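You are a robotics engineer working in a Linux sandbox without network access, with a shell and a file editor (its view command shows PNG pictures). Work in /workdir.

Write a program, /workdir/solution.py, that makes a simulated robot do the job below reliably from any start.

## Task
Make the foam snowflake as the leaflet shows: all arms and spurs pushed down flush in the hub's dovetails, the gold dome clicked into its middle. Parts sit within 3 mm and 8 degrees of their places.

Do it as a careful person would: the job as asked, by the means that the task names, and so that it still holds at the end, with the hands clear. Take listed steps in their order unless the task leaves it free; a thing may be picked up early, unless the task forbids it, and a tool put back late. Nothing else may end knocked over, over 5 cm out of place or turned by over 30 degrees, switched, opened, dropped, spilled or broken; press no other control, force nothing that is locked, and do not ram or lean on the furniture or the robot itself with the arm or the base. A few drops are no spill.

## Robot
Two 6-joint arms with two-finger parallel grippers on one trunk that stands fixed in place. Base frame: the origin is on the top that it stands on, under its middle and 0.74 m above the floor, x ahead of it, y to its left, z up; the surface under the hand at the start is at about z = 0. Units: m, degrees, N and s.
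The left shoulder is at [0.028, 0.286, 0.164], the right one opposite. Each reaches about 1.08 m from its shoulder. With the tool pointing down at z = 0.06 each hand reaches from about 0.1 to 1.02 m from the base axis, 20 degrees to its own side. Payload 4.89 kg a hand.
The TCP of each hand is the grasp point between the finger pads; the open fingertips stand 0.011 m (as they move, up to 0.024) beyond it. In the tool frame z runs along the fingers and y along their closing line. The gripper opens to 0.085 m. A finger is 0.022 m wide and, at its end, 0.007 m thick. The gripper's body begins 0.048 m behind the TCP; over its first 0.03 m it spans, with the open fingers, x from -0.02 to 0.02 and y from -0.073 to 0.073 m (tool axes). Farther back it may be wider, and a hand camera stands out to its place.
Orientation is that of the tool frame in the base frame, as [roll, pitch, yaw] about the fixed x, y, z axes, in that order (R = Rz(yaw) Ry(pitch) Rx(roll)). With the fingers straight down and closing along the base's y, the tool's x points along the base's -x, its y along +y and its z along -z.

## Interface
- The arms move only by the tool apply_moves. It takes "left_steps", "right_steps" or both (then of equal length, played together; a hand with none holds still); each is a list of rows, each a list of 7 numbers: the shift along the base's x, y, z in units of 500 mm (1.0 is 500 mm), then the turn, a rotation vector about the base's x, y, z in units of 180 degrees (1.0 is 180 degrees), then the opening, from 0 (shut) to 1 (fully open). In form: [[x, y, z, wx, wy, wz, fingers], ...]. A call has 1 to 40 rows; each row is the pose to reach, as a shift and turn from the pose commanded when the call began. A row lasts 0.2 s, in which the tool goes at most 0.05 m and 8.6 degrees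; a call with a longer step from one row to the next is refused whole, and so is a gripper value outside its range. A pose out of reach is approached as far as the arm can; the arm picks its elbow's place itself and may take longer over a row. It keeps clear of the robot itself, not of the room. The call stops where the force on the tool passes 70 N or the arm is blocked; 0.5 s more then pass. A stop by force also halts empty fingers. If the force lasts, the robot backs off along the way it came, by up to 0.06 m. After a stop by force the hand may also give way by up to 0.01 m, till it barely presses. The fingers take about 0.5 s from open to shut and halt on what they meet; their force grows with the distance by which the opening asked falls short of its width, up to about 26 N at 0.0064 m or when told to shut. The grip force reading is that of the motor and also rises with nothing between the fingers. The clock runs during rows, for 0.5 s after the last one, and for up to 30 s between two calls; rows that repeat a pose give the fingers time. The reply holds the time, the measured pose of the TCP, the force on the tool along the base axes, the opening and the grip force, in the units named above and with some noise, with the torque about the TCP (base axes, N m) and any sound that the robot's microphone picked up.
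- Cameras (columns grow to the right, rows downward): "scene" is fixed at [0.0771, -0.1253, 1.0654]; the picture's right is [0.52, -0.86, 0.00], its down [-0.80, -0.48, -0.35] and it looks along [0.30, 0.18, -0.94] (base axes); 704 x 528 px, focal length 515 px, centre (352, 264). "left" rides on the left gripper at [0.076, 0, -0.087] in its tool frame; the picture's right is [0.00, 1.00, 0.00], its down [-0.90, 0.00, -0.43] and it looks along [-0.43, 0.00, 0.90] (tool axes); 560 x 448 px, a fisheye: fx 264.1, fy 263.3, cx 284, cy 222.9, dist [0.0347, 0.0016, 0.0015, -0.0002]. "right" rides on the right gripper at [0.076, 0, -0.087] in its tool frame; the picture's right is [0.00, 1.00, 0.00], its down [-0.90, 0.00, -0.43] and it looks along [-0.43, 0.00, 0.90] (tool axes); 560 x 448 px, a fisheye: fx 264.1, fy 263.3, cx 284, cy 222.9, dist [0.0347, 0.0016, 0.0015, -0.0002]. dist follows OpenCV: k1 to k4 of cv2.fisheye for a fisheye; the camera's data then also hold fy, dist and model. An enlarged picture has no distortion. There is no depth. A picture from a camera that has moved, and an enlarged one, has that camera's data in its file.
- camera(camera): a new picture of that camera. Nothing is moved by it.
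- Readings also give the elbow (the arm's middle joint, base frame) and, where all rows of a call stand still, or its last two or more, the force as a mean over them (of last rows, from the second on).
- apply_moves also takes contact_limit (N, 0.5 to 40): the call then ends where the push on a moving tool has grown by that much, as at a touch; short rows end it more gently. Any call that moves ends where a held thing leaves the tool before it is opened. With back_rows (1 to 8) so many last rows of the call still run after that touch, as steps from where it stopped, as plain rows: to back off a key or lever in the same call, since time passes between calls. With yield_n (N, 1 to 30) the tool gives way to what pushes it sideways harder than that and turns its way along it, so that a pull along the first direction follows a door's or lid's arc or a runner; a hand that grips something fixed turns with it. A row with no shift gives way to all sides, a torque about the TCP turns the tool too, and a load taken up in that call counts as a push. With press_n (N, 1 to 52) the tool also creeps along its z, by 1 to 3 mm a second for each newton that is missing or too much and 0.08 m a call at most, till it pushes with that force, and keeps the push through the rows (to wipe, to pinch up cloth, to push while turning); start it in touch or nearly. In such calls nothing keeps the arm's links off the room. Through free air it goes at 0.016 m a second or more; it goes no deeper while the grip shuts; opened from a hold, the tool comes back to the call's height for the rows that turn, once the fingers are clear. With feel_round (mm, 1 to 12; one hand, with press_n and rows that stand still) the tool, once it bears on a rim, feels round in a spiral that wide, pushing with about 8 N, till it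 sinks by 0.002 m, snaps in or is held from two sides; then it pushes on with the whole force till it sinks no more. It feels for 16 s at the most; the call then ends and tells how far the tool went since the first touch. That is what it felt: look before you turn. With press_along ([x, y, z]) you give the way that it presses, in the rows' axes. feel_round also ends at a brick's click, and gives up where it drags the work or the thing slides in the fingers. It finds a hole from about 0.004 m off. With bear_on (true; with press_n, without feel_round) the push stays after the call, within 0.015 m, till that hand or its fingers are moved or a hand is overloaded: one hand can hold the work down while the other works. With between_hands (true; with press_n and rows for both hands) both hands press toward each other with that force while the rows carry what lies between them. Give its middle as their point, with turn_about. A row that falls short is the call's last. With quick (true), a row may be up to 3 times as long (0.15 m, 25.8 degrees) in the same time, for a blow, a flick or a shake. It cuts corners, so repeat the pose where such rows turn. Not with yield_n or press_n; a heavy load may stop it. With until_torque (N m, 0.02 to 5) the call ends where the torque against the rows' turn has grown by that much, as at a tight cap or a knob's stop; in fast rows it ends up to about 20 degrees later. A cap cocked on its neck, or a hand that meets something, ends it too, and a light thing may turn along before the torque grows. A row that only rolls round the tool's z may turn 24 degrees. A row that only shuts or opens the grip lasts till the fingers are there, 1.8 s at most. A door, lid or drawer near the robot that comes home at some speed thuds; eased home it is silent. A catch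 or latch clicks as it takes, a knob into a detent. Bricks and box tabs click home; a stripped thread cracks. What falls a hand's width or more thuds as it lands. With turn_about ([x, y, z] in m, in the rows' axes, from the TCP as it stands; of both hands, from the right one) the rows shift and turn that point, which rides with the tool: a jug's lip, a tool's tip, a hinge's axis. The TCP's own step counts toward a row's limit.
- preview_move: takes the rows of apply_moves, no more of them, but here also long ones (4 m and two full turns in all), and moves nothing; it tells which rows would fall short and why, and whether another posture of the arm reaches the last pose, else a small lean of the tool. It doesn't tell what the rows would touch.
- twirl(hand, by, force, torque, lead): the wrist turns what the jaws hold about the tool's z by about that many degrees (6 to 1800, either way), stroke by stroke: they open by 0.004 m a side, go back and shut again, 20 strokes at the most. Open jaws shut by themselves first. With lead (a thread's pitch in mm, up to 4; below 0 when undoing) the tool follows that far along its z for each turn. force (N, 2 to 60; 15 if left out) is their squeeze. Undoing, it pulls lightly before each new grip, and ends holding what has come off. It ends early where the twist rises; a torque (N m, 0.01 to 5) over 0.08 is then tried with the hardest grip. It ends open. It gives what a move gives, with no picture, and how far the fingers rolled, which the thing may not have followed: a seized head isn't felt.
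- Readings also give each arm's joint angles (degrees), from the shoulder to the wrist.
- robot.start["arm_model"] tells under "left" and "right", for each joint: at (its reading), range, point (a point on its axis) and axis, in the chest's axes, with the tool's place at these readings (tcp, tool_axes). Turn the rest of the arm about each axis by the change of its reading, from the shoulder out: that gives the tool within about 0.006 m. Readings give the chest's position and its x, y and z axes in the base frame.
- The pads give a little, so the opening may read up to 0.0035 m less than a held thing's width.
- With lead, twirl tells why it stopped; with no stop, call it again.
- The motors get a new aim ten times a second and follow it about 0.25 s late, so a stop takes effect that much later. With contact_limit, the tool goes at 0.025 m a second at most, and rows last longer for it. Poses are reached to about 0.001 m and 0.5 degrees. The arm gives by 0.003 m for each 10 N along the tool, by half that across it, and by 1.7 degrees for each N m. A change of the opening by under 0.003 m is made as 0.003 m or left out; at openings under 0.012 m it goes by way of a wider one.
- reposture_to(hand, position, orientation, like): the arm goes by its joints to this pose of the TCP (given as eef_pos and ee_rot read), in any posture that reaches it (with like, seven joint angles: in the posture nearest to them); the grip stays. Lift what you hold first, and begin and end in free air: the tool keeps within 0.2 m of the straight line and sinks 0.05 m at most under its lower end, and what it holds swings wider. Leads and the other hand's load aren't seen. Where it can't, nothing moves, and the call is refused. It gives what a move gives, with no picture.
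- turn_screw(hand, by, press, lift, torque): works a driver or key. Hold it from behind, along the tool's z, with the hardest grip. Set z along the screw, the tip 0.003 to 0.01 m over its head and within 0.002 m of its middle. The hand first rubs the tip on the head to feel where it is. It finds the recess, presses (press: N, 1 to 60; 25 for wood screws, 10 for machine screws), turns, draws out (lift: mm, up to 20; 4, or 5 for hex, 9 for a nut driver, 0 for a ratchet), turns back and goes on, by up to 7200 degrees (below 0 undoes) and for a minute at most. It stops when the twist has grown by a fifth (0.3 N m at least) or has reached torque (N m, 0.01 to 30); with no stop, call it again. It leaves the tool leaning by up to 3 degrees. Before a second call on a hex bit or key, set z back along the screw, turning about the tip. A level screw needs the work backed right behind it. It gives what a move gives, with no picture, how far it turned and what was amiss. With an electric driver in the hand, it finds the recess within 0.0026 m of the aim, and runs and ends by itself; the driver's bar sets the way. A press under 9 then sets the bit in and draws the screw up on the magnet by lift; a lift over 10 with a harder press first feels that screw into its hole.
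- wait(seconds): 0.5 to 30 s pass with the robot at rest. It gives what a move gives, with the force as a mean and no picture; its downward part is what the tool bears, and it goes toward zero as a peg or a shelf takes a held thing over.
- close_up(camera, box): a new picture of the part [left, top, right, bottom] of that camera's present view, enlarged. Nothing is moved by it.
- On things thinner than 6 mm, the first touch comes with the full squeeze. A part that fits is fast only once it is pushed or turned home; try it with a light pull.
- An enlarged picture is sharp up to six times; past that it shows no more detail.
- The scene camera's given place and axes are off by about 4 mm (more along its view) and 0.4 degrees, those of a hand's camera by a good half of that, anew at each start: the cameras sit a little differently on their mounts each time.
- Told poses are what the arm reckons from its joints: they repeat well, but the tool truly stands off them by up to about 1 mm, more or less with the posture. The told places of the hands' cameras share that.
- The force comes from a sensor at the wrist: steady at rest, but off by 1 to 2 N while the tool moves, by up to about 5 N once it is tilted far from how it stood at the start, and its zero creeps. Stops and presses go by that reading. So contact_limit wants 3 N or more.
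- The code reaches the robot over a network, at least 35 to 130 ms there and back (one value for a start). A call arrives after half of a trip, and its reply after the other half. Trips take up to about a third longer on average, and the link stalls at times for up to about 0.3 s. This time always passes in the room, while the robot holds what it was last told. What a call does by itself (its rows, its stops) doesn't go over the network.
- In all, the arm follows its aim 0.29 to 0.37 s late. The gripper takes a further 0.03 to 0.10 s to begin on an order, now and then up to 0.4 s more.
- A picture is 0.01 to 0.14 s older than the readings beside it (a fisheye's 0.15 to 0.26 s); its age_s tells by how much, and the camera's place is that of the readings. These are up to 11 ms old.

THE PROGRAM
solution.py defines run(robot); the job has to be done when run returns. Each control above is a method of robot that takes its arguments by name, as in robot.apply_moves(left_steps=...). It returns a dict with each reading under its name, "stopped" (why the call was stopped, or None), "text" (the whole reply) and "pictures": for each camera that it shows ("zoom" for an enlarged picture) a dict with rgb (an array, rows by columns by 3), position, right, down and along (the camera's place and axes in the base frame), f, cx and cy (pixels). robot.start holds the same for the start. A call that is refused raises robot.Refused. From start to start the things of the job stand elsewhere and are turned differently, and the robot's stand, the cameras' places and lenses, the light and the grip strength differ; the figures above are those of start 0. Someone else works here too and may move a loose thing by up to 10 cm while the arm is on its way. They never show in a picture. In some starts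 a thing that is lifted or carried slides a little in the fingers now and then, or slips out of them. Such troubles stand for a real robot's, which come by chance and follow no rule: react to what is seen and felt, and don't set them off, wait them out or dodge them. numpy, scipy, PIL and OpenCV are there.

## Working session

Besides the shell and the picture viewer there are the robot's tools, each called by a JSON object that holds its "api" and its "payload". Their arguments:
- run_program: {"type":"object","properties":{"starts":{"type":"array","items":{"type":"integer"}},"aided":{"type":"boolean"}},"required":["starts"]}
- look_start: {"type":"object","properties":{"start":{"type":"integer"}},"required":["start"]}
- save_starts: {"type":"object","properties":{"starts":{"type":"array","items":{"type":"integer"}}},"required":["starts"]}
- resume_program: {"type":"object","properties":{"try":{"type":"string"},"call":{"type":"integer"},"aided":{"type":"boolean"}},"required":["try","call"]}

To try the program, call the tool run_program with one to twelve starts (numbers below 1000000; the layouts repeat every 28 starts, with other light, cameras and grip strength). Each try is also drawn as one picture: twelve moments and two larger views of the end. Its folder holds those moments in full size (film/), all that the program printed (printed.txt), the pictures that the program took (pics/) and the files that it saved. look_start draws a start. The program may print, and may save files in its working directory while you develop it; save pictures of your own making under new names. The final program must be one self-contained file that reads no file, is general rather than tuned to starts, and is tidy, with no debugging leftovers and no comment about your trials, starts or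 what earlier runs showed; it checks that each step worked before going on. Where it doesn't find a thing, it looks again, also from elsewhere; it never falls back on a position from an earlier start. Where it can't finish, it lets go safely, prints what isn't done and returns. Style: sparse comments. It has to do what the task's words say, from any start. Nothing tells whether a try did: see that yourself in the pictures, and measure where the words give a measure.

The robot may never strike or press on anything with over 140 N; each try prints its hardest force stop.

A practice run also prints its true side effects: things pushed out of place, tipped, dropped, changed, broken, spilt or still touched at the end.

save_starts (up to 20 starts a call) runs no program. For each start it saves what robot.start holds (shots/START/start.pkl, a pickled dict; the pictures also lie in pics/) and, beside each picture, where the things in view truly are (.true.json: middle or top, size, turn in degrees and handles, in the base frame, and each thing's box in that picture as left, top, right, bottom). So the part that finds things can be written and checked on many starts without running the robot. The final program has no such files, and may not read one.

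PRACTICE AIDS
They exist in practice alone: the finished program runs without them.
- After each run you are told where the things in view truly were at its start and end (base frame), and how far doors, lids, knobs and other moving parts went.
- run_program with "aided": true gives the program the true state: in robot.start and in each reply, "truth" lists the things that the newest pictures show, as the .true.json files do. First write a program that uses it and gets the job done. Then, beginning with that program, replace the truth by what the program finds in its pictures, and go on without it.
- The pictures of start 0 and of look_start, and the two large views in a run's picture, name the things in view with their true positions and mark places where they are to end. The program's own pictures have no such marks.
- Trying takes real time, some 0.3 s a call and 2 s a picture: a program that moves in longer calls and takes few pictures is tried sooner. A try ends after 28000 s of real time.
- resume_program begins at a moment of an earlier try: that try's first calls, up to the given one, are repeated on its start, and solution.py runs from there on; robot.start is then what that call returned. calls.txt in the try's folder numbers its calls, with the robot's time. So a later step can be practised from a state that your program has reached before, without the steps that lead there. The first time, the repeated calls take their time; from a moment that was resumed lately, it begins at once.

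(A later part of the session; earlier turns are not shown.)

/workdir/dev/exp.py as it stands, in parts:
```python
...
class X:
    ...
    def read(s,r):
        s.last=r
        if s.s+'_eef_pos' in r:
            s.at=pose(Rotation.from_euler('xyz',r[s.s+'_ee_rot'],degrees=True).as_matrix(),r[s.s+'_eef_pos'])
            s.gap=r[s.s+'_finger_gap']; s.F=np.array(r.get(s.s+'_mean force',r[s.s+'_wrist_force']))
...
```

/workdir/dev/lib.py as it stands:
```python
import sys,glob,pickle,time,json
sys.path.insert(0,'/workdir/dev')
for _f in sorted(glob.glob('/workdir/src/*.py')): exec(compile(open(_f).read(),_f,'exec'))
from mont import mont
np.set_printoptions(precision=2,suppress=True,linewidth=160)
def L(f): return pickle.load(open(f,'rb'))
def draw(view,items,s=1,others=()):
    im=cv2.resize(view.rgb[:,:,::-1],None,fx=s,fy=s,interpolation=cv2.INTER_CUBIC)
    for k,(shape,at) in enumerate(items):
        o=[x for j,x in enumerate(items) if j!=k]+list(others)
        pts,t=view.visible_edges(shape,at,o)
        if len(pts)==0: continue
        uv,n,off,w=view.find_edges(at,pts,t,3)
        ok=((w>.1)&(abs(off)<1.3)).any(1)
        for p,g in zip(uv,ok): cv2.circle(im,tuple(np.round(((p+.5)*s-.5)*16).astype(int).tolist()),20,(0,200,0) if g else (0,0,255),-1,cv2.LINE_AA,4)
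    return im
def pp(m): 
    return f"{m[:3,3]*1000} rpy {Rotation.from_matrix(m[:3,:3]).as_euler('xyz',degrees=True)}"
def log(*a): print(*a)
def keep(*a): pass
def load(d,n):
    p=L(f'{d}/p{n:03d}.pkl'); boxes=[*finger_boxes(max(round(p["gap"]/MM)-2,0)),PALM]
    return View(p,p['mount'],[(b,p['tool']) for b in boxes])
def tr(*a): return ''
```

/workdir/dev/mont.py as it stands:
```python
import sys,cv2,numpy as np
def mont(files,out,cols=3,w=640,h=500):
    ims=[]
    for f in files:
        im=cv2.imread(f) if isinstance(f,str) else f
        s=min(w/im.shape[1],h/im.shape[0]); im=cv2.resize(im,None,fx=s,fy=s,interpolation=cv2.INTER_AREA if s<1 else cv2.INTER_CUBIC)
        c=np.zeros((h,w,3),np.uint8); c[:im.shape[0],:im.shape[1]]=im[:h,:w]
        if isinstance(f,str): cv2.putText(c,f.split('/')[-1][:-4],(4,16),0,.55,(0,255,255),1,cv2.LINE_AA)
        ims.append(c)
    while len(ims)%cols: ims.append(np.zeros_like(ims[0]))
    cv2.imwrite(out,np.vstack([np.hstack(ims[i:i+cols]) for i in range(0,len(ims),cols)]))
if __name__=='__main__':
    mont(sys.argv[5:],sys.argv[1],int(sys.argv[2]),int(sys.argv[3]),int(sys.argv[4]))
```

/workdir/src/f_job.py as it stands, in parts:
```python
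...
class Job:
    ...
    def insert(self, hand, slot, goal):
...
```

{"api": "run_program", "payload": {"starts": [51,52,54,56,57,59,60,61], "aided": true}}

```text
start 51: the program ran to its end; ended at 713 s after 475 calls; force stops 0; side effects: none; picture: runs/022_start51/film.png
truly, at the start (base frame, m): snowflake arm middle [0.199, 0.113, 0.022], turned -6.0 degrees; snowflake spur middle [0.197, -0.01, 0.022], turned -115.0 degrees; snowflake arm middle [0.258, -0.332, 0.022], turned 180.0 degrees; snowflake spur middle [0.324, 0.088, 0.022], turned -101.0 degrees; snowflake arm middle [0.391, 0.193, 0.022], turned -37.0 degrees; snowflake spur middle [0.359, 0.384, 0.022], turned 98.0 degrees; snowflake arm middle [0.194, -0.114, 0.022], turned -137.0 degrees; snowflake spur middle [0.367, -0.142, 0.022], turned 19.0 degrees; snowflake arm middle [0.462, 0.313, 0.022], turned -176.0 degrees; snowflake spur middle [0.209, 0.357, 0.022], turned 129.0 degrees; snowflake arm middle [0.437, -0.375, 0.022], turned -100.0 degrees; snowflake spur middle [0.311, -0.255, 0.022], turned -23.0 degrees; centre dome middle [0.49, -0.278, 0.028], turned 78.0 degrees; snowflake leaflet middle [0.586, -0.02, 0.145], turned -90.0 degrees; snowflake kit board middle [0.429, -0.02, 0.012], turned -90.0 degrees; snowflake hub middle [0.327, -0.02, 0.022], turned -90.0 degrees
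truly, at the end (base frame, m): snowflake arm middle [0.408, -0.067, 0.022], turned -30.0 degrees; snowflake spur middle [0.362, -0.08, 0.022], turned -60.0 degrees; snowflake arm middle [0.247, 0.026, 0.022], turned 150.0 degrees; snowflake spur middle [0.292, -0.08, 0.022], turned -121.0 degrees; snowflake arm middle [0.327, -0.112, 0.022], turned -90.0 degrees; snowflake spur middle [0.293, 0.04, 0.022], turned 120.0 degrees; snowflake arm middle [0.247, -0.066, 0.022], turned -150.0 degrees; snowflake spur middle [0.362, 0.04, 0.022], turned 60.0 degrees; snowflake arm middle [0.328, 0.072, 0.022], turned 90.0 degrees; snowflake spur middle [0.258, -0.02, 0.022], turned 180.0 degrees; snowflake arm middle [0.407, 0.027, 0.022], turned 30.0 degrees; snowflake spur middle [0.396, -0.02, 0.022], turned 0.0 degrees; centre dome middle [0.327, -0.02, 0.038], turned 104.0 degrees
Looking again: the arm slipped out of the fingers.
Looking again: the dome slipped out of the fingers.
The snowflake is complete.

start 52: the program ran to its end; ended at 952 s after 714 calls; force stops 1, the hardest at 70 N; side effects: none; picture: runs/022_start52/film.png
truly, at the start (base frame, m): snowflake arm middle [0.24, 0.098, 0.022], turned 153.0 degrees; snowflake spur middle [0.178, -0.111, 0.01], turned -80.0 degrees; snowflake arm middle [0.261, -0.319, 0.022], turned -176.0 degrees; snowflake spur middle [0.27, -0.153, 0.022], turned 124.0 degrees; snowflake arm middle [0.374, 0.143, 0.022], turned -60.0 degrees; snowflake spur middle [0.171, 0.207, 0.01], turned 105.0 degrees; snowflake arm middle [0.361, -0.321, 0.022], turned -95.0 degrees; snowflake spur middle [0.403, -0.172, 0.022], turned 48.0 degrees; snowflake arm middle [0.453, 0.271, 0.022], turned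 -108.0 degrees; snowflake spur middle [0.292, 0.221, 0.022], turned -119.0 degrees; snowflake arm middle [0.471, -0.284, 0.022], turned 180.0 degrees; snowflake spur middle [0.499, -0.067, 0.022], turned 150.0 degrees; centre dome middle [0.511, -0.22, 0.029], turned -90.0 degrees; snowflake leaflet middle [0.636, -0.02, 0.145], turned -90.0 degrees; snowflake kit board middle [0.479, -0.02, 0.012], turned -90.0 degrees; snowflake hub middle [0.377, -0.02, 0.022], turned -90.0 degrees
truly, at the end (base frame, m): snowflake arm middle [0.245, 0.1, 0.022], turned 153.0 degrees; snowflake spur middle [0.347, -0.079, 0.022], turned -120.0 degrees; snowflake arm middle [0.264, -0.317, 0.022], turned -176.0 degrees; snowflake spur middle [0.347, 0.04, 0.022], turned 120.0 degrees; snowflake arm middle [0.302, -0.065, 0.022], turned -150.0 degrees; snowflake spur middle [0.451, -0.02, 0.022], turned 0.0 degrees; snowflake arm middle [0.344, -0.249, 0.022], turned -93.0 degrees; snowflake spur middle [0.417, 0.04, 0.022], turned 60.0 degrees; snowflake arm middle [0.381, -0.112, 0.022], turned -90.0 degrees; snowflake spur middle [0.416, -0.08, 0.022], turned -60.0 degrees; snowflake arm middle [0.474, -0.284, 0.022], turned 179.0 degrees; snowflake spur middle [0.313, -0.019, 0.022], turned 180.0 degrees; centre dome middle [0.514, -0.22, 0.029], turned -90.0 degrees
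Looking again: the spur slipped out of the fingers.
Looking again: the spur is not between the fingers.
Looking again: the spur is not between the fingers.
Looking again: the spur is not where it was.
Looking again: the spur is not where it was.
Looking again: the spur is not where it was.
Looking again: the spur is not between the fingers.
Looking again: the spur slipped out of the fingers.
Looking again: the fingers met something on their way down.
Not done, still to be seated: 4 arm, 1 dome

start 54: the program ran to its end; ended at 821 s after 549 calls; force stops 0; side effects: none; picture: runs/022_start54/film.png
truly, at the start (base frame, m): snowflake arm middle [0.276, 0.264, 0.022], turned -79.0 degrees; snowflake spur middle [0.33, 0.08, 0.022], turned 4.0 degrees; snowflake arm middle [0.3, -0.349, 0.022], turned -157.0 degrees; snowflake spur middle [0.201, -0.205, 0.017], turned -1.0 degrees; snowflake arm middle [0.367, 0.281, 0.022], turned 85.0 degrees; snowflake spur middle [0.177, 0.082, 0.01], turned -91.0 degrees; snowflake arm middle [0.189, -0.1, 0.017], turned 141.0 degrees; snowflake spur middle [0.395, -0.152, 0.022], turned 62.0 degrees; snowflake arm middle [0.454, 0.289, 0.022], turned 110.0 degrees; snowflake spur middle [0.47, -0.08, 0.022], turned 80.0 degrees; snowflake arm middle [0.447, -0.331, 0.022], turned 96.0 degrees; snowflake spur middle [0.191, -0.273, 0.01], turned 71.0 degrees; centre dome middle [0.53, -0.344, 0.028], turned -178.0 degrees; snowflake leaflet middle [0.636, -0.02, 0.145], turned -90.0 degrees; snowflake kit board middle [0.479, -0.02, 0.012], turned -90.0 degrees; snowflake hub middle [0.377, -0.02, 0.022], turned -90.0 degrees
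truly, at the end (base frame, m): snowflake arm middle [0.457, -0.066, 0.022], turned -30.0 degrees; snowflake spur middle [0.447, -0.02, 0.022], turned 0.0 degrees; snowflake arm middle [0.377, -0.112, 0.022], turned -90.0 degrees; snowflake spur middle [0.308, -0.02, 0.022], turned -180.0 degrees; snowflake arm middle [0.298, -0.066, 0.022], turned -150.0 degrees; snowflake spur middle [0.412, -0.08, 0.022], turned -60.0 degrees; snowflake arm middle [0.298, 0.026, 0.022], turned 150.0 degrees; snowflake spur middle [0.412, 0.04, 0.022], turned 60.0 degrees; snowflake arm middle [0.457, 0.026, 0.022], turned 30.0 degrees; snowflake spur middle [0.343, 0.04, 0.022], turned 120.0 degrees; snowflake arm middle [0.377, 0.072, 0.022], turned 90.0 degrees; snowflake spur middle [0.343, -0.08, 0.022], turned -120.0 degrees; centre dome middle [0.377, -0.019, 0.038], turned -140.0 degrees
Looking again: the spur is not between the fingers.
Looking again: the arm slipped out of the fingers.
Looking again: the arm slipped out of the fingers.
Looking again: stopped in row 4 (right hand): the held thing left the tool; the commanded pose is now the measured one.
The snowflake is complete.

start 56: the program ran to its end; ended at 725 s after 496 calls; force stops 0; side effects: none; picture: runs/022_start56/film.png
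truly, at the start (base frame, m): snowflake arm middle [0.284, 0.366, 0.022], turned -162.0 degrees; snowflake spur middle [0.186, 0.33, 0.01], turned -30.0 degrees; snowflake arm middle [0.252, -0.106, 0.022], turned -88.0 degrees; snowflake spur middle [0.474, -0.072, 0.022], turned -8.0 degrees; snowflake arm middle [0.211, 0.161, 0.019], turned 83.0 degrees; snowflake spur middle [0.171, 0.061, 0.01], turned -179.0 degrees; snowflake arm middle [0.263, -0.297, 0.022], turned 3.0 degrees; snowflake spur middle [0.387, -0.114, 0.022], turned -26.0 degrees; snowflake arm middle [0.401, 0.304, 0.022], turned 94.0 degrees; snowflake spur middle [0.414, 0.127, 0.022], turned 141.0 degrees; snowflake arm middle [0.392, -0.313, 0.022], turned 60.0 degrees; snowflake spur middle [0.371, -0.177, 0.022], turned -43.0 degrees; centre dome middle [0.511, -0.335, 0.028], turned -22.0 degrees; snowflake leaflet middle [0.636, -0.02, 0.145], turned -90.0 degrees; snowflake kit board middle [0.479, -0.02, 0.012], turned -90.0 degrees; snowflake hub middle [0.377, -0.02, 0.022], turned -90.0 degrees
truly, at the end (base frame, m): snowflake arm middle [0.457, -0.066, 0.022], turned -30.0 degrees; snowflake spur middle [0.342, -0.08, 0.022], turned -120.0 degrees; snowflake arm middle [0.297, 0.027, 0.022], turned 150.0 degrees; snowflake spur middle [0.412, 0.04, 0.022], turned 60.0 degrees; snowflake arm middle [0.297, -0.066, 0.022], turned -150.0 degrees; snowflake spur middle [0.308, -0.019, 0.022], turned 180.0 degrees; snowflake arm middle [0.377, -0.112, 0.022], turned -90.0 degrees; snowflake spur middle [0.446, -0.02, 0.022], turned 0.0 degrees; snowflake arm middle [0.457, 0.026, 0.022], turned 30.0 degrees; snowflake spur middle [0.343, 0.04, 0.022], turned 120.0 degrees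; snowflake arm middle [0.377, 0.072, 0.022], turned 90.0 degrees; snowflake spur middle [0.412, -0.08, 0.022], turned -60.0 degrees; centre dome middle [0.377, -0.019, 0.038], turned 8.0 degrees
Looking again: the spur slipped out of the fingers.
Looking again: the arm slipped out of the fingers.
Looking again: stopped in row 15 (left hand): the held thing left the tool; the commanded pose is now the measured one.
The snowflake is complete.

start 57: the program ran to its end; ended at 867 s after 622 calls; force stops 0; side effects: none; picture: runs/022_start57/film.png
truly, at the start (base frame, m): snowflake arm middle [0.256, 0.307, 0.022], turned 9.0 degrees; snowflake spur middle [0.459, 0.194, 0.022], turned 164.0 degrees; snowflake arm middle [0.242, 0.061, 0.022], turned 70.0 degrees; snowflake spur middle [0.289, 0.167, 0.022], turned 11.0 degrees; snowflake arm middle [0.367, 0.381, 0.022], turned 85.0 degrees; snowflake spur middle [0.221, 0.165, 0.022], turned -31.0 degrees; snowflake arm middle [0.446, -0.202, 0.022], turned 152.0 degrees; snowflake spur middle [0.17, -0.14, 0.01], turned -173.0 degrees; snowflake arm middle [0.213, 0.431, 0.02], turned 90.0 degrees; snowflake spur middle [0.295, 0.465, 0.022], turned 173.0 degrees; snowflake arm middle [0.496, -0.299, 0.022], turned -177.0 degrees; snowflake spur middle [0.251, -0.095, 0.022], turned -134.0 degrees; centre dome middle [0.511, -0.12, 0.029], turned -90.0 degrees; snowflake leaflet middle [0.636, 0.08, 0.145], turned -90.0 degrees; snowflake kit board middle [0.479, 0.08, 0.012], turned -90.0 degrees; snowflake hub middle [0.377, 0.08, 0.022], turned -90.0 degrees
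truly, at the end (base frame, m): snowflake arm middle [0.378, 0.173, 0.022], turned 90.0 degrees; snowflake spur middle [0.308, 0.08, 0.022], turned -180.0 degrees; snowflake arm middle [0.297, 0.126, 0.022], turned 150.0 degrees; snowflake spur middle [0.446, 0.08, 0.022], turned 0.0 degrees; snowflake arm middle [0.458, 0.127, 0.022], turned 30.0 degrees; snowflake spur middle [0.411, 0.02, 0.022], turned -60.0 degrees; snowflake arm middle [0.297, 0.034, 0.022], turned -150.0 degrees; snowflake spur middle [0.343, 0.14, 0.022], turned 120.0 degrees; snowflake arm middle [0.457, 0.034, 0.022], turned -30.0 degrees; snowflake spur middle [0.412, 0.14, 0.022], turned 60.0 degrees; snowflake arm middle [0.377, -0.013, 0.022], turned -90.0 degrees; snowflake spur middle [0.342, 0.021, 0.022], turned -123.0 degrees; centre dome middle [0.377, 0.08, 0.038], turned -60.0 degrees
Looking again: the spur slipped out of the fingers.
Looking again: stopped in row 6 (left hand): the held thing left the tool; the commanded pose is now the measured one.
Looking again: the spur slipped out of the fingers.
Looking again: the arm slipped out of the fingers.
Looking again: stopped in row 18 (left hand): the held thing left the tool; the commanded pose is now the measured one.
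The snowflake is complete.

start 59: the program ran to its end; ended at 886 s after 641 calls; force stops 0; side effects: none; picture: runs/022_start59/film.png
truly, at the start (base frame, m): snowflake arm middle [0.186, 0.342, 0.017], turned 20.0 degrees; snowflake spur middle [0.275, -0.045, 0.022], turned 80.0 degrees; snowflake arm middle [0.282, -0.357, 0.022], turned 92.0 degrees; snowflake spur middle [0.179, -0.192, 0.01], turned -159.0 degrees; snowflake arm middle [0.227, 0.098, 0.022], turned -84.0 degrees; snowflake spur middle [0.329, 0.383, 0.022], turned -21.0 degrees; snowflake arm middle [0.361, -0.321, 0.022], turned -95.0 degrees; snowflake spur middle [0.507, -0.051, 0.022], turned -66.0 degrees; snowflake arm middle [0.471, 0.134, 0.022], turned -179.0 degrees; snowflake spur middle [0.477, -0.124, 0.022], turned 112.0 degrees; snowflake arm middle [0.324, -0.154, 0.022], turned 16.0 degrees; snowflake spur middle [0.446, -0.342, 0.022], turned -147.0 degrees; centre dome middle [0.522, -0.316, 0.028], turned 177.0 degrees; snowflake leaflet middle [0.636, -0.02, 0.145], turned -90.0 degrees; snowflake kit board middle [0.479, -0.02, 0.012], turned -90.0 degrees; snowflake hub middle [0.377, -0.02, 0.022], turned -90.0 degrees
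truly, at the end (base frame, m): snowflake arm middle [0.378, 0.072, 0.022], turned 90.0 degrees; snowflake spur middle [0.343, 0.04, 0.022], turned 119.0 degrees; snowflake arm middle [0.457, 0.026, 0.022], turned 30.0 degrees; snowflake spur middle [0.412, 0.04, 0.022], turned 60.0 degrees; snowflake arm middle [0.457, -0.067, 0.022], turned -31.0 degrees; snowflake spur middle [0.412, -0.079, 0.022], turned -60.0 degrees; snowflake arm middle [0.377, -0.113, 0.022], turned -90.0 degrees; snowflake spur middle [0.447, -0.02, 0.022], turned -1.0 degrees; snowflake arm middle [0.297, -0.067, 0.022], turned -150.0 degrees; snowflake spur middle [0.309, -0.019, 0.022], turned 180.0 degrees; snowflake arm middle [0.298, 0.027, 0.022], turned 149.0 degrees; snowflake spur middle [0.343, -0.08, 0.022], turned -119.0 degrees; centre dome middle [0.377, -0.02, 0.038], turned -157.0 degrees
Looking again: the spur is not between the fingers.
Looking again: the spur slipped out of the fingers.
Looking again: the spur slipped out of the fingers.
Looking again: the spur slipped out of the fingers.
The snowflake is complete.

start 60: the program ran to its end; ended at 774 s after 542 calls; force stops 0; side effects: none; picture: runs/022_start60/film.png
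truly, at the start (base frame, m): snowflake arm middle [0.255, 0.351, 0.022], turned 172.0 degrees; snowflake spur middle [0.281, 0.254, 0.022], turned -2.0 degrees; snowflake arm middle [0.241, 0.017, 0.022], turned -30.0 degrees; snowflake spur middle [0.394, -0.073, 0.022], turned 25.0 degrees; snowflake arm middle [0.51, 0.348, 0.022], turned 173.0 degrees; snowflake spur middle [0.434, 0.363, 0.022], turned 87.0 degrees; snowflake arm middle [0.198, -0.279, 0.016], turned -98.0 degrees; snowflake spur middle [0.322, -0.257, 0.022], turned -133.0 degrees; snowflake arm middle [0.424, 0.153, 0.022], turned 176.0 degrees; snowflake spur middle [0.27, 0.111, 0.022], turned 76.0 degrees; snowflake arm middle [0.398, -0.333, 0.022], turned -172.0 degrees; snowflake spur middle [0.291, -0.126, 0.022], turned -114.0 degrees; centre dome middle [0.549, -0.262, 0.028], turned 30.0 degrees; snowflake leaflet middle [0.636, 0.03, 0.145], turned -90.0 degrees; snowflake kit board middle [0.479, 0.03, 0.012], turned -90.0 degrees; snowflake hub middle [0.377, 0.03, 0.022], turned -90.0 degrees
truly, at the end (base frame, m): snowflake arm middle [0.377, 0.122, 0.022], turned 90.0 degrees; snowflake spur middle [0.445, 0.03, 0.022], turned 0.0 degrees; snowflake arm middle [0.297, -0.016, 0.022], turned -150.0 degrees; snowflake spur middle [0.412, 0.09, 0.022], turned 59.0 degrees; snowflake arm middle [0.457, 0.076, 0.022], turned 30.0 degrees; snowflake spur middle [0.411, -0.03, 0.022], turned -60.0 degrees; snowflake arm middle [0.457, -0.016, 0.022], turned -30.0 degrees; snowflake spur middle [0.308, 0.03, 0.022], turned 180.0 degrees; snowflake arm middle [0.297, 0.076, 0.022], turned 150.0 degrees; snowflake spur middle [0.342, 0.09, 0.022], turned 120.0 degrees; snowflake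 arm middle [0.377, -0.062, 0.022], turned -89.0 degrees; snowflake spur middle [0.342, -0.03, 0.022], turned -120.0 degrees; centre dome middle [0.377, 0.03, 0.038], turned 60.0 degrees
Looking again: the spur slipped out of the fingers.
Looking again: the arm is not between the fingers.
Looking again: the arm slipped out of the fingers.
Looking again: the arm slipped out of the fingers.
The snowflake is complete.

start 61: the program ran to its end; ended at 702 s after 470 calls; force stops 0; side effects: none; picture: runs/022_start61/film.png
truly, at the start (base frame, m): snowflake arm middle [0.491, 0.333, 0.022], turned 62.0 degrees; snowflake spur middle [0.242, 0.019, 0.022], turned 135.0 degrees; snowflake arm middle [0.193, -0.314, 0.018], turned -1.0 degrees; snowflake spur middle [0.218, -0.196, 0.022], turned -173.0 degrees; snowflake arm middle [0.214, 0.157, 0.021], turned -95.0 degrees; snowflake spur middle [0.463, 0.099, 0.022], turned 154.0 degrees; snowflake arm middle [0.366, -0.389, 0.022], turned -71.0 degrees; snowflake spur middle [0.486, -0.07, 0.022], turned 59.0 degrees; snowflake arm middle [0.37, 0.203, 0.022], turned 113.0 degrees; snowflake spur middle [0.374, 0.063, 0.022], turned 180.0 degrees; snowflake arm middle [0.498, -0.367, 0.022], turned 63.0 degrees; snowflake spur middle [0.486, -0.149, 0.022], turned -60.0 degrees; centre dome middle [0.511, -0.22, 0.029], turned -90.0 degrees; snowflake leaflet middle [0.636, -0.02, 0.145], turned -90.0 degrees; snowflake kit board middle [0.479, -0.02, 0.012], turned -90.0 degrees; snowflake hub middle [0.377, -0.02, 0.022], turned -90.0 degrees
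truly, at the end (base frame, m): snowflake arm middle [0.457, 0.026, 0.022], turned 30.0 degrees; snowflake spur middle [0.447, -0.02, 0.022], turned 0.0 degrees; snowflake arm middle [0.378, 0.073, 0.022], turned 89.0 degrees; snowflake spur middle [0.344, 0.04, 0.022], turned 117.0 degrees; snowflake arm middle [0.377, -0.112, 0.022], turned -90.0 degrees; snowflake spur middle [0.342, -0.08, 0.022], turned -120.0 degrees; snowflake arm middle [0.458, -0.066, 0.022], turned -30.0 degrees; snowflake spur middle [0.412, 0.04, 0.022], turned 60.0 degrees; snowflake arm middle [0.297, -0.066, 0.022], turned -150.0 degrees; snowflake spur middle [0.309, -0.02, 0.022], turned -180.0 degrees; snowflake arm middle [0.296, 0.026, 0.022], turned 150.0 degrees; snowflake spur middle [0.412, -0.08, 0.022], turned -60.0 degrees; centre dome middle [0.377, -0.02, 0.038], turned -59.0 degrees
Looking again: the arm slipped out of the fingers.
Looking again: the arm slipped out of the fingers.
Looking again: the dome slipped out of the fingers.
The snowflake is complete.
```

```bash
cd /workdir; python dev/sum.py runs/022*
```

```text
022_start51 t 713 Fmax 5 load 0.63/0.84 hub 0.75/0.88 again 0.79/0.95
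   rS2 rS0 lS8 * lS4 lS10 lS> lS6 lA11 lA9 {bottomed 1.7} rA1 lA7 lA> {DROP arm} 
   !!456 line 431: the arm slipped out of the fingers
   lA3 rA> rA5 rD12 {DROP dome} 
   !!623 line 579: the dome slipped out of the fingers
   rD12 * ~snap
022_start52 t 952 Fmax 11 load 0.65/0.81 hub 0.82/0.88 again 0.12/0.96
   rS6 rS2 rS4 rS8 lS10 lS> {DROP spur} 
   !!257 line 260: the spur slipped out of the fingers
   lS>F * 
   !!310 line 323: the spur is not between the fingers
   lS>F 
   !!370 line 392: the spur is not between the fingers
   {doubtful spur} lS>F 
   !!486 line 538: the spur is not where it was
   lS>F 
   !!546 line 624: the spur is not where it was
   lS>F 
   !!604 line 707: the spur is not where it was
   lS>F lS>F 
   !!666 line 773: the spur is not between the fingers
   lS>F lS>F lS>F lS>F {DROP spur} 
   !!766 line 865: the spur slipped out of the fingers
   lS>F lS0 lS0 lA7 lA9 rA5 * 
   !!945 line 1042: the fingers met something on their way down
  
022_start54 t 821 Fmax 5 load 0.65/0.84 hub 0.84/0.90 again 0.10/0.97
   rS4 
   !!86 line 95: the spur is not between the fingers
   lS0 lS10 rS2 rS> rS4 rS> * rS6 * rS> rS8 rA5 rA3 rA9 lA7 {DROP arm} 
   !!510 line 483: the arm slipped out of the fingers
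   lA7 lA11 {DROP arm} 
   !!596 line 572: the arm slipped out of the fingers
   lA1 lA>F rA11 lA11 rD12 * 
   !!765 line 713: stopped in row 4 (right hand): the held thing left the tool; the comma
   rD12 * ~snap
022_start56 t 725 Fmax 4 load 0.62/0.89 hub 0.83/0.89 again 0.04/0.96
   rS0 {DROP spur} 
   !!84 line 94: the spur slipped out of the fingers
   rS2 rS10 lS4 lS6 lS> lS> * lS8 * {bottomed 3.2} rA5 {DROP arm} ~thud 
   !!341 line 350: the arm slipped out of the fingers
   rA5 rA3 lA7 lA1 lA> * lA11 * 
   !!557 line 549: stopped in row 15 (left hand): the held thing left the tool; the comma
   lA11 rA> rA9 rD12 * ~snap
022_start57 t 867 Fmax 6 load 0.58/0.83 hub 0.83/0.89 again 0.84/0.96
   rS6 {DROP spur} 
   !!89 line 102: the spur slipped out of the fingers
   lS0 lS10 * {bottomed 2.1} rS6 lS8 lS> * 
   !!272 line 312: stopped in row 6 (left hand): the held thing left the tool; the comman
   lS2 rS>F rS>F rS4 {DROP spur} 
   !!421 line 437: the spur slipped out of the fingers
   rS4 rA7 {DROP arm} ~thud 
   !!501 line 540: the arm slipped out of the fingers
   rA7 lA1 lA9 lA> rA5 lA> lA3 lA> lA> * 
   !!774 line 799: stopped in row 18 (left hand): the held thing left the tool; the comma
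   lA11 rD12 * ~snap
022_start59 t 886 Fmax 5 load 0.57/0.86 hub 0.82/0.90 again 0.33/0.96
   rS2 
   !!88 line 103: the spur is not between the fingers
   lS10 {DROP spur} 
   !!143 line 183: the spur slipped out of the fingers
   rS4 rS6 {DROP spur} 
   !!265 line 347: the spur slipped out of the fingers
   rS6 rS8 {DROP spur} 
   !!366 line 465: the spur slipped out of the fingers
   rS10 rS8 * rS> lS0 rS> * rS2 rA5 rA9 lA7 lA11 lA> * lA3 rA> rA1 rA1 rD12 * ~snap
022_start60 t 774 Fmax 4 load 0.69/0.89 hub 0.83/0.90 again 0.79/0.97
   rS2 rS8 rS10 {DROP spur} 
   !!143 line 157: the spur slipped out of the fingers
   lS4 lS0 lS10 rS6 lA7 rA5 
   !!366 line 394: the arm is not between the fingers
   rA5 {DROP arm} 
   !!426 line 459: the arm slipped out of the fingers
   rA5 lA9 {DROP arm} 
   !!524 line 555: the arm slipped out of the fingers
   rA> rA11 lA> lA3 lA> lA1 rD12 * ~snap
022_start61 t 701 Fmax 5 load 0.63/0.85 hub 0.83/0.89 again 0.07/0.94
   lS6 rS2 rS10 rS4 rS0 rS8 rA5 rA11 lA7 lA1 lA> * lA9 {DROP arm} 
   !!460 line 418: the arm slipped out of the fingers
   lA9 * {bottomed 3.2} rA> rA3 {DROP arm} 
   !!581 line 527: the arm slipped out of the fingers
   rA>F rA3 rA3 rD12 {DROP dome} 
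   !!670 line 627: the dome slipped out of the fingers
   * ~snap
```

```bash
cd /workdir && grep -n -E "PLAN|SETBACK|again|stopped|identify spur|note" runs/022_start52/log.txt | awk -F: '$1>250' | cut -c1-250 | grep -v "identify spur.* 0\.[0-4]" | head -60
```

```text
252: 244    again spur [ 0.12 -0.01 -0.12] rpy [0.12 0.04 0.01] TRUE [171. 207.  10.] yaw 105 tilt 0 seen-true [-0.79 -1.65 -0.13] 0.92
257: 251 note DROP spur
260: 257 SETBACK the spur slipped out of the fingers
287: 265 identify spur [200.48 197.13  28.  ] 0.94 [200.12 205.47   8.  ] rpy [90.  -0.  72.5]TRUE [201. 207.   8.] yaw 73 tilt 90 seen-true [-0.88 -1.53  0.  ]
314: 293 PLAN left spur [200.12 205.47   8.  ] rpy [90.  -0.  72.5] slot None lean 29 roll 90 w 20 skew 0 [256.04 196.11  20.  ] rpy [90.  0. 90.]
318: 303    again spur [ 0.59 -1.8  -0.17] rpy [-0.   -0.02  5.41] TRUE [201. 207.   8.] yaw 73 tilt 90 seen-true [-0.87 -0.97 -0.58] 0.96
321: 308    mv l [192.3 202.6  37.9] err [-0.24 -0.98 -1.4  -0.11 -0.1   0.02] F [-2.7 -1.1  0.5] gap 0.0 stopped in row 1 (left hand): the force on the tool passed its limit at 70 N (the readings
323: 310 SETBACK the spur is not between the fingers
350: 321 identify spur [208.47 197.83  28.  ] 0.90 [208.74 206.02   8.  ] rpy [90.   0.  89.9]TRUE [209. 207.   8.] yaw 90 tilt 90 seen-true [-0.26 -0.98  0.  ]
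383: 351 PLAN left spur [208.74 206.02   8.  ] rpy [90.   0.  89.9] slot None lean 33 roll 90 w 20 skew 0 [256.04 196.11  20.  ] rpy [90.  0. 90.]
387: 362    again spur [ 0.98 -1.91 -0.05] rpy [ 0.01 -0.    5.47] TRUE [209. 207.   8.] yaw 90 tilt 90 seen-true [-0.31 -0.06 -0.67] 0.96
392: 370 SETBACK the spur is not between the fingers
515: 462 identify spur [216.55 212.02  28.  ] 0.55 [215.95 210.71  20.  ] rpy [ 90.     0.   -90.26]TRUE [214. 212.   8.] yaw 90 tilt 90 seen-true [ 1.95 -1.29 12.  ]
526: 477 identify spur [227.54 219.21  28.  ] 0.59 [226.57 213.93  20.  ] rpy [90.    0.   90.97]TRUE [214. 212.   8.] yaw 90 tilt 90 seen-true [12.57  1.93 12.  ]
527: 477 note doubtful spur
529: 477 PLAN left spur [214.03 195.38  20.  ] rpy [90.    0.   87.92] slot None lean 25 roll 22 w 54 skew 0 [269.04 209.11  27.13] rpy [ 22.   0. 180.]
532: 486    again spur [  3.5  -10.36  -0.14] rpy [ 1.95  1.48 17.66] TRUE [214. 212.   8.] yaw 90 tilt 90 seen-true [ -0.35 -13.72   5.59] 0.52
538: 486 SETBACK the spur is not where it was
614: 541 PLAN left spur [214.15 195.97  20.  ] rpy [90.    0.   89.81] slot None lean 25 roll 22 w 54 skew 0 [267.29 215.61  27.13] rpy [  22.    0. -150.]
617: 546    again spur [ 1.46  0.17 -1.21] rpy [ 2.89 -0.82 -2.73] TRUE [214. 212.   8.] yaw 90 tilt 90 seen-true [ -0.87 -14.58  11.55] 0.51
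624: 546 SETBACK the spur is not where it was
693: 591 identify spur [213.25 190.71  28.  ] 0.84 [214.5  196.31  20.  ] rpy [90.    0.   89.86]TRUE [214. 212.   8.] yaw 90 tilt 90 seen-true [  0.5  -15.69  12.  ]
696: 599 PLAN left spur [214.5  196.31  20.  ] rpy [90.    0.   89.86] slot None lean 25 roll 22 w 54 skew 0 [269.04 209.11  27.13] rpy [ 22.   0. 180.]
699: 604    again spur [ 1.22 -4.67 -0.82] rpy [1.74 0.35 1.17] TRUE [214. 212.   8.] yaw 90 tilt 90 seen-true [ -0.39 -14.47   7.6 ] 0.48
707: 604 SETBACK the spur is not where it was
761: 643 PLAN left spur [214.17 204.47  20.  ] rpy [90.    0.   90.01] slot None lean 25 roll 22 w 54 skew 0 [269.04 209.11  27.13] rpy [ 22.   0. 180.]
764: 648    again spur [  6.56 -12.78  -0.73] rpy [ 0.1  -0.31  5.37] TRUE [214. 212.   8.] yaw 90 tilt 90 seen-true [-0.5  -1.03  0.44] 1.00
765: 648 PLAN left spur [213.5  210.97   8.44] rpy [90.13 -5.37 89.69] slot None lean 29 roll 90 w 20 skew 0 [267.29 215.61  20.  ] rpy [  90.    0. -150.]
768: 657    again spur [ 0.02 -0.81  0.34] rpy [-0.16  0.03  0.1 ] TRUE [214. 212.   8.] yaw 90 tilt 90 seen-true [-0.16 -0.94 -0.35] 0.93
773: 666 SETBACK the spur is not between the fingers
833: 710 PLAN left spur [216.27 205.4   20.  ] rpy [90.    0.   89.83] slot None lean 25 roll 22 w 54 skew 0 [269.04 209.11  27.13] rpy [ 22.   0. 180.]
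836: 716    again spur [ 7.24 -9.   -1.02] rpy [ 1.77 -0.85  9.78] TRUE [216. 213.   8.] yaw 90 tilt 90 seen-true [-0.54 -0.55  5.21] 0.78
837: 716 PLAN left spur [215.46 212.45  13.21] rpy [91.92 -9.78 88.97] slot None lean 3 roll 90 w 20 skew 0 [244.78 202.61  20.  ] rpy [90.  0. 30.]
840: 720    again spur [-0.7  -3.46  0.88] rpy [-1.66  0.42 -4.22] TRUE [216. 213.   8.] yaw 90 tilt 90 seen-true [ 0.1  -0.53  0.7 ] 0.99
841: 720 PLAN left spur [216.1  212.47   8.7 ] rpy [90.19 -5.57 89.53] slot None lean 23 roll 90 w 20 skew 0 [256.04 196.11  20.  ] rpy [90.  0. 90.]
844: 726    again spur [ 0.18 -0.71 -0.37] rpy [-0.19  0.06  0.08] TRUE [216. 213.   8.] yaw 90 tilt 90 seen-true [-0.28 -0.28  0.04] 0.94
854: 742 PLAN left spur [256.04 209.11  20.  ] rpy [90.  0. 90.] slot None lean 25 roll 22 w 54 skew 0 [284.73 255.66  27.13] rpy [ 22.   0. -30.]
857: 750    again spur [-0.91 -1.4   0.26] rpy [-0.11 -1.6   5.47] TRUE [257. 209.  20.] yaw 88 tilt 90 seen-true [-0.35 -0.87 -0.16] 1.00
862: 757 note DROP spur
865: 766 SETBACK the spur slipped out of the fingers
892: 779 identify spur [309.26 247.7   28.  ] 0.91 [311.76 251.11  20.  ] rpy [90.    0.    0.79]TRUE [312. 253.  20.] yaw 1 tilt 90 seen-true [-0.24 -1.89  0.  ]
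925: 811 PLAN left spur [311.76 251.11  20.  ] rpy [90.    0.    0.79] slot None lean 25 roll 22 w 54 skew 0 [327.19 282.69  27.13] rpy [ 22.   0. 150.]
928: 816    again spur [ 0.32 -1.   -1.04] rpy [-0.18  0.08  5.53] TRUE [312. 253.  20.] yaw 1 tilt 90 seen-true [ 0.01 -0.83  0.25] 1.00
938: 837 PLAN left spur [315.93 289.19  22.  ] rpy [  0.   0. 150.] slot 0 lean 0 roll 0 w 16 skew 0 
941: 842    again spur [-0.12 -3.27 -0.87] rpy [-1.16 -0.75  3.33] TRUE [313. 283.  22.] yaw 156 tilt 180 seen-true [ 4.31  8.29 -0.7 ] 0.12
945: 842 PLAN left spur [313.31 281.84  22.  ] rpy [  0.    0.  155.6] slot 0 lean 0 roll 0 w 16 skew 0 
948: 844    again spur [ 0.24  0.06 -0.27] rpy [ 0.16 -0.06  0.02] TRUE [313. 283.  22.] yaw 156 tilt 180 seen-true [ 0.07 -1.11 -0.26] 0.98
975: 872 PLAN left arm [378.64 142.    22.  ] rpy [  0.     0.   -60.32] slot 7 lean 0 roll 0 w 18 skew 0 
978: 876    again arm [-0.36  0.46  0.09] rpy [-0.21 -0.05 -0.08] TRUE [379. 143.  22.] yaw -60 tilt 0 seen-true [-0.19 -0.48  0.12] 0.94
1005: 900 PLAN left arm [457.61 268.84  22.  ] rpy [   0.      0.   -108.26] slot 9 lean 0 roll 0 w 18 skew 0 
1008: 904    again arm [-1.5   0.87 -0.21] rpy [-0.03 -0.08  0.04] TRUE [459. 271.  22.] yaw -108 tilt 0 seen-true [-0.06 -1.02 -0.16] 0.91
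1036: 935 PLAN right arm [ 363.39 -321.17   22.  ] rpy [  0.     0.   -95.43] slot 5 lean 0 roll 0 w 18 skew 0 
1039: 941    again arm [-0.73  0.25  0.35] rpy [-0.1   0.05 -0.  ] TRUE [ 364. -320.   22.] yaw -95 tilt 0 seen-true [-0.29 -0.47  0.32] 0.98
1041: 945    mv r [ 365.6 -304.4   54.7] err [  0.35   0.36 -15.13   0.1   -0.2    0.06] F [-0.4 -0.8  0.1] gap 32.1 stopped in row 5 (right hand): the force on the tool changed by as much as was asked; the 
1042: 945 SETBACK the fingers met something on their way down
```

```bash
cd /workdir && sed -n '319,323p;388,392p;769,773p;1040,1046p' runs/022_start52/log.txt | cut -c1-330; python - <<'E'
import sys; sys.path.insert(0,'dev')
from lib import *
L=open('runs/022_start52/log.txt').read().splitlines()
def lastpic(i):
    while L[i].split()[1]!='pic': i-=1
    return int(L[i].split()[2])
ns=[lastpic(i-1) for i in (318,387,532,768,693,1039)]
print(ns)
mont([load('runs/022_start52',n).rgb[:,:,::-1].copy() for n in ns],'/tmp/m.png',3,480,480)
E
```

```text
 305    mv l [180.6 194.6  63.1] err [-0.31 -0.16 -0.3  -0.05 -0.22 -0.04] F [-0.4 -0.8 -0.4] gap 34.0 
 308    mv l [192.4 203.   36.8] err [-0.17 -0.63 -0.28 -0.11 -0.2   0.04] F [-1.1 -0.8 -0.2] gap 34.0 
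 308    mv l [192.3 202.6  37.9] err [-0.24 -0.98 -1.4  -0.11 -0.1   0.02] F [-2.7 -1.1  0.5] gap 0.0 stopped in row 1 (left hand): the force on the tool passed its limit at 70 N (the readings
 310    mv l [193.1 202.6  37.7] err [-0.14 -0.66  0.48  0.    0.    0.  ] F [-0.9 -0.6 -0.6] gap 34.0 
 310 SETBACK the spur is not between the fingers
 364    mv l [186.5 191.3  62.1] err [-0.36 -0.42  0.08  0.24 -0.05  0.12] F [-1.1 -1.  -0.5] gap 34.3 
 366    mv l [198.4 202.3  36.6] err [-0.06  0.03  0.29  0.24 -0.05  0.12] F [-1.1 -1.2 -0.6] gap 34.3 
 368    mv l [197.7 201.9  37.1] err [ 0.11  0.41 -0.56  0.04  0.04  0.08] F [-4.3 -1.3  1.9] gap 0.0 
 370    mv l [198.1 201.9  37.2] err [ 0.07  0.01 -0.48  0.14  0.04  0.08] F [-0.7 -0.1 -0.3] gap 34.0 
 370 SETBACK the spur is not between the fingers
 659    mv l [191.2 200.6  62. ] err [-0.06  0.25 -0.34  0.41 -0.1  -0.14] F [-0.4 -0.3 -0.6] gap 34.3 
 661    mv l [203.6 209.   35.7] err [-0.23  0.22 -0.08  0.31 -0.09 -0.14] F [-0.9 -0.6 -0.9] gap 34.3 
 663    mv l [201.4 208.8  37.2] err [-0.48  1.62 -2.34  0.17 -0.02  0.03] F [-9.5  0.2  5.4] gap 0.0 
 666    mv l [201.1 209.2  37.4] err [-0.92  1.86 -2.53 -0.03 -0.02  0.03] F [-0.8  0.4 -1.4] gap 34.0 
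 666 SETBACK the spur is not between the fingers
 943    mv r [ 365.1 -304.4   69.7] err [ 0.3  -0.13 -0.13  0.1  -0.2   0.06] F [-0.7 -0.9  0.2] gap 32.1 
 945    mv r [ 365.6 -304.4   54.7] err [  0.35   0.36 -15.13   0.1   -0.2    0.06] F [-0.4 -0.8  0.1] gap 32.1 stopped in row 5 (right hand): the force on the tool changed by as much as was asked; the 
 945 SETBACK the fingers met something on their way down
 946    mv r [ 365.  -304.7   84.9] err [-0.46 -0.62  0.1   0.    0.    0.  ] F [-0.9 -1.  -1.1] gap 32.1 
 952    mv r [ 349.9 -600.5  340.3] err [ 0.1 -0.5 -0.3 -0.3  0.3  0.2] F [ 0.3 -0.2 -0.4] gap 32.1 
[85, 111, 176, 277, 248, 349]
```

View /tmp/m.png

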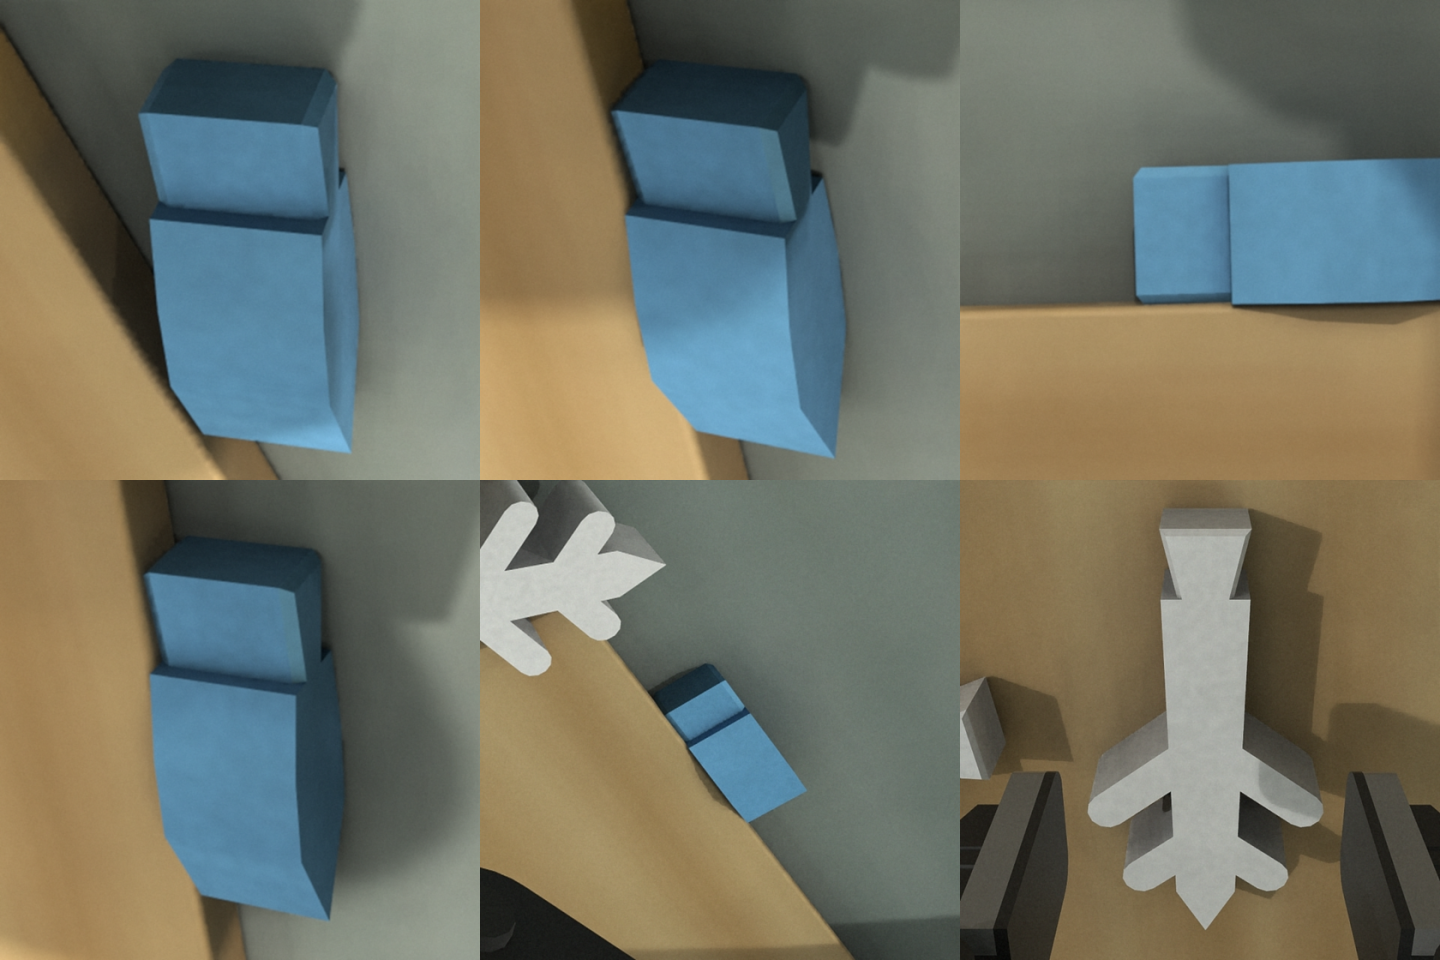

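```bash
cd /workdir && cat dev/t7.py; for x in "54 713" "56 549" "57 312" "57 799"; do set -- $x; sed -n "$(($2-5)),$(($2-1))p" runs/022_start$1/log.txt | cut -c1-190; echo; done
```

```text
from lib import *
# offline planning over all layouts from the true places
def truth(n):
    T={}
    for cam in('scene','left','right'):
        for t in json.load(open(f'shots/{n}/pics/000_{cam}.true.json'))['things']: T[(t['name'],tuple(t['centre']))]=t
    return list(T.values())
def world(n):
    W=World(); T=truth(n)
    for t in T:
        if t['name']=='snowflake hub': W.hub=shift(*t['centre']); W.kit=shift(*t['centre'][:2])
    for t in T:
        k=t['name'].split()[-1]
        if k=='dome': W.loose.append(Part(k,shift(*t['centre'])@shift(z=-.006)))
        if k in('arm','spur'):
            R=turn('z',t['yaw'])
            if t['tilt']>60: R=R@turn('x',90)
            elif t['tilt']>0:
                a=np.radians(t['tilt']); y=np.radians(t['yaw']); 
                R=turn('y',-t['tilt'])@turn('z',np.degrees(np.arctan2(np.sin(y)*np.cos(a),np.cos(y))))
            at=shift(*t['centre'])@R@shift(*-SHAPES[k].middle)
            at=shift(z=-W.height_over_ground(SHAPES[k],at))@at
            W.loose.append(Part(k,at))
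    return W
def routable(P,plan):
    hand,grasp=plan.hand,plan.grasp; pick,place=grasp.on(plan.part),plan.goal@grasp.tool
    try:
        P.route(hand,shift(.35,.2*hand.side,.1)@FLIP,backed(pick,HOVER),max(grasp.opening,LOOK_OPENING)); P.route(hand,lifted(pick),lifted(place),grasp.width,(plan.part,inv(grasp.tool))); return True
    except Setback: print('(noroute)',end=''); return False
if __name__=='__main__':
  for n in map(int,sys.argv[1:]) if sys.argv[1:] else range(28):
    W=world(n); H=[Hand(None,s,{s+"_ee_rot":[180,0,180],s+"_eef_pos":[.4,0,.3]}) for s in('left','right')]; P=Planner(W,H); act=H[1]; out=[]; t0=time.time()
    for i in range(30):
        k=W.next_kind()
        if k is None: break
        p=next(filter(lambda p:routable(P,p),P.plans(k,act)),None)
        if p is None: out.append(f'STUCK {k} '+str([(q.middle.round(3).tolist(),round(tilt(q.at))) for q in W.loose if q.kind==k])); break
        act=p.hand; W.loose.remove(p.part)
        if p.slot is None:
            W.loose.append(P.landing(p.part,p.grasp,p.goal)); out.append(f'[{act.name[0]} {p.part.kind} {p.part.middle[:2].round(2)} t{tilt(p.part.at):.0f} lean{180-tilt(p.grasp.on(p.part)):.0f} roll{p.grasp.roll} w{p.grasp.width*1000:.0f} sk{gap_between(np.eye(4),p.grasp.skew)[1]:.0f}]')
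        else: W.seated.add(p.slot); out.append(act.name[0])
    print(n,len(truth(n)),'%.1fs'%(time.time()-t0),''.join(out))
 758    mv r [ 529.  -344.6   77.6] err [-0.05  0.09  0.25 -0.1   0.1   0.  ] F [-0.1 -1.   1.1] gap 61.2 
 761    mv r [ 529.2 -344.6   48.1] err [-0.25  0.09 -0.25 -0.1   0.1   0.  ] F [ 0.  -0.9  0.8] gap 61.2 
 762    mv r [ 529.3 -344.7   48.3] err [-0.35 -0.01 -0.45 -0.    0.1   0.  ] F [-0.2 -1.4  1.2] gap 44.0 
 764    mv r [ 528.6 -345.    97.7] err [ 0.35 -0.31  0.15 -0.1   0.1   0.  ] F [ 0.7 -0.3  0.2] gap 44.0 
 765    mv r [ 505.5 -221.    97.5] err [  -8.52 -238.05    0.04    0.15   -0.     19.36] F [ 0.9 -1.5  0.5] gap 0.0 stopped in row 4 (right hand): the held thing left the tool; the commande

 549    mv l [329.2 341.8  69.2] err [-0.1   0.46  0.37 -0.1  -0.2   0.18] F [0.9 0.  0.6] gap 31.8 
 551    mv l [330.  342.   39.6] err [ 0.49 -0.11 -0.03 -0.1  -0.1   0.18] F [ 0.6 -1.   0.3] gap 31.8 
 553    mv l [330.  342.   39.5] err [ 0.49 -0.11  0.07 -0.1  -0.1   0.18] F [ 0.6 -0.9  0.3] gap 10.1 
 554    mv l [329.4 342.   90.1] err [-0.03  0.19 -0.53 -0.1  -0.1   0.18] F [-0.1 -0.1 -0.5] gap 10.1 
 557    mv l [405.1 237.3  95.2] err [-42.25  68.5   -0.17  -0.23  -0.06 -34.36] F [ 1.1 -0.9 -0.3] gap 0.0 stopped in row 15 (left hand): the held thing left the tool; the commanded pose is

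 265    mv l [301.  463.7  70.9] err [-0.13 -0.31 -0.2  -0.05 -0.1  -0.24] F [ 0.7 -0.1  0.3] gap 30.4 
 268    mv l [295.  464.3  41.2] err [ 0.15 -0.2   0.11 -0.05 -0.1  -0.24] F [ 0.8 -0.6  0.8] gap 30.4 
 269    mv l [295.  464.3  41.2] err [ 0.15 -0.2   0.11 -0.05 -0.1  -0.24] F [ 0.9 -0.6  1. ] gap 9.7 
 270    mv l [301.4 463.   91. ] err [-0.72  0.34 -0.28 -0.15 -0.1  -0.24] F [ 0.2  0.2 -0.3] gap 9.7 
 272    mv l [339.3 460.1  95.5] err [  4.32  53.83  -1.44  -7.76  -2.55 -55.62] F [-0.4 -0.1  0.1] gap 0.0 stopped in row 6 (left hand): the held thing left the tool; the commanded pose is 

 764    mv l [217.4 366.7  65.4] err [ 0.05  0.14 -0.63  0.19 -0.08 -0.11] F [ 2.3  0.2 -4.1] gap 32.0 
 766    mv l [213.1 387.6  43.2] err [ 0.23 -0.22  0.16  0.09 -0.08 -0.11] F [ 2.7  0.4 -5. ] gap 32.0 
 768    mv l [213.1 387.6  43.2] err [ 0.23 -0.22  0.16  0.09 -0.08 -0.11] F [ 2.7  0.3 -4.7] gap 10.5 
 769    mv l [218.1 364.1  83.5] err [ 0.21  0.38  0.28  0.09 -0.08 -0.11] F [ 2.   1.2 -4.9] gap 10.5 
 774    mv l [372.5 413.   84.1] err [-0.01 -0.28 -7.74  0.    0.   -0.  ] F [ 1.8  0.7 -0.3] gap 0.0 stopped in row 18 (left hand): the held thing left the tool; the commanded pose is now t
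```

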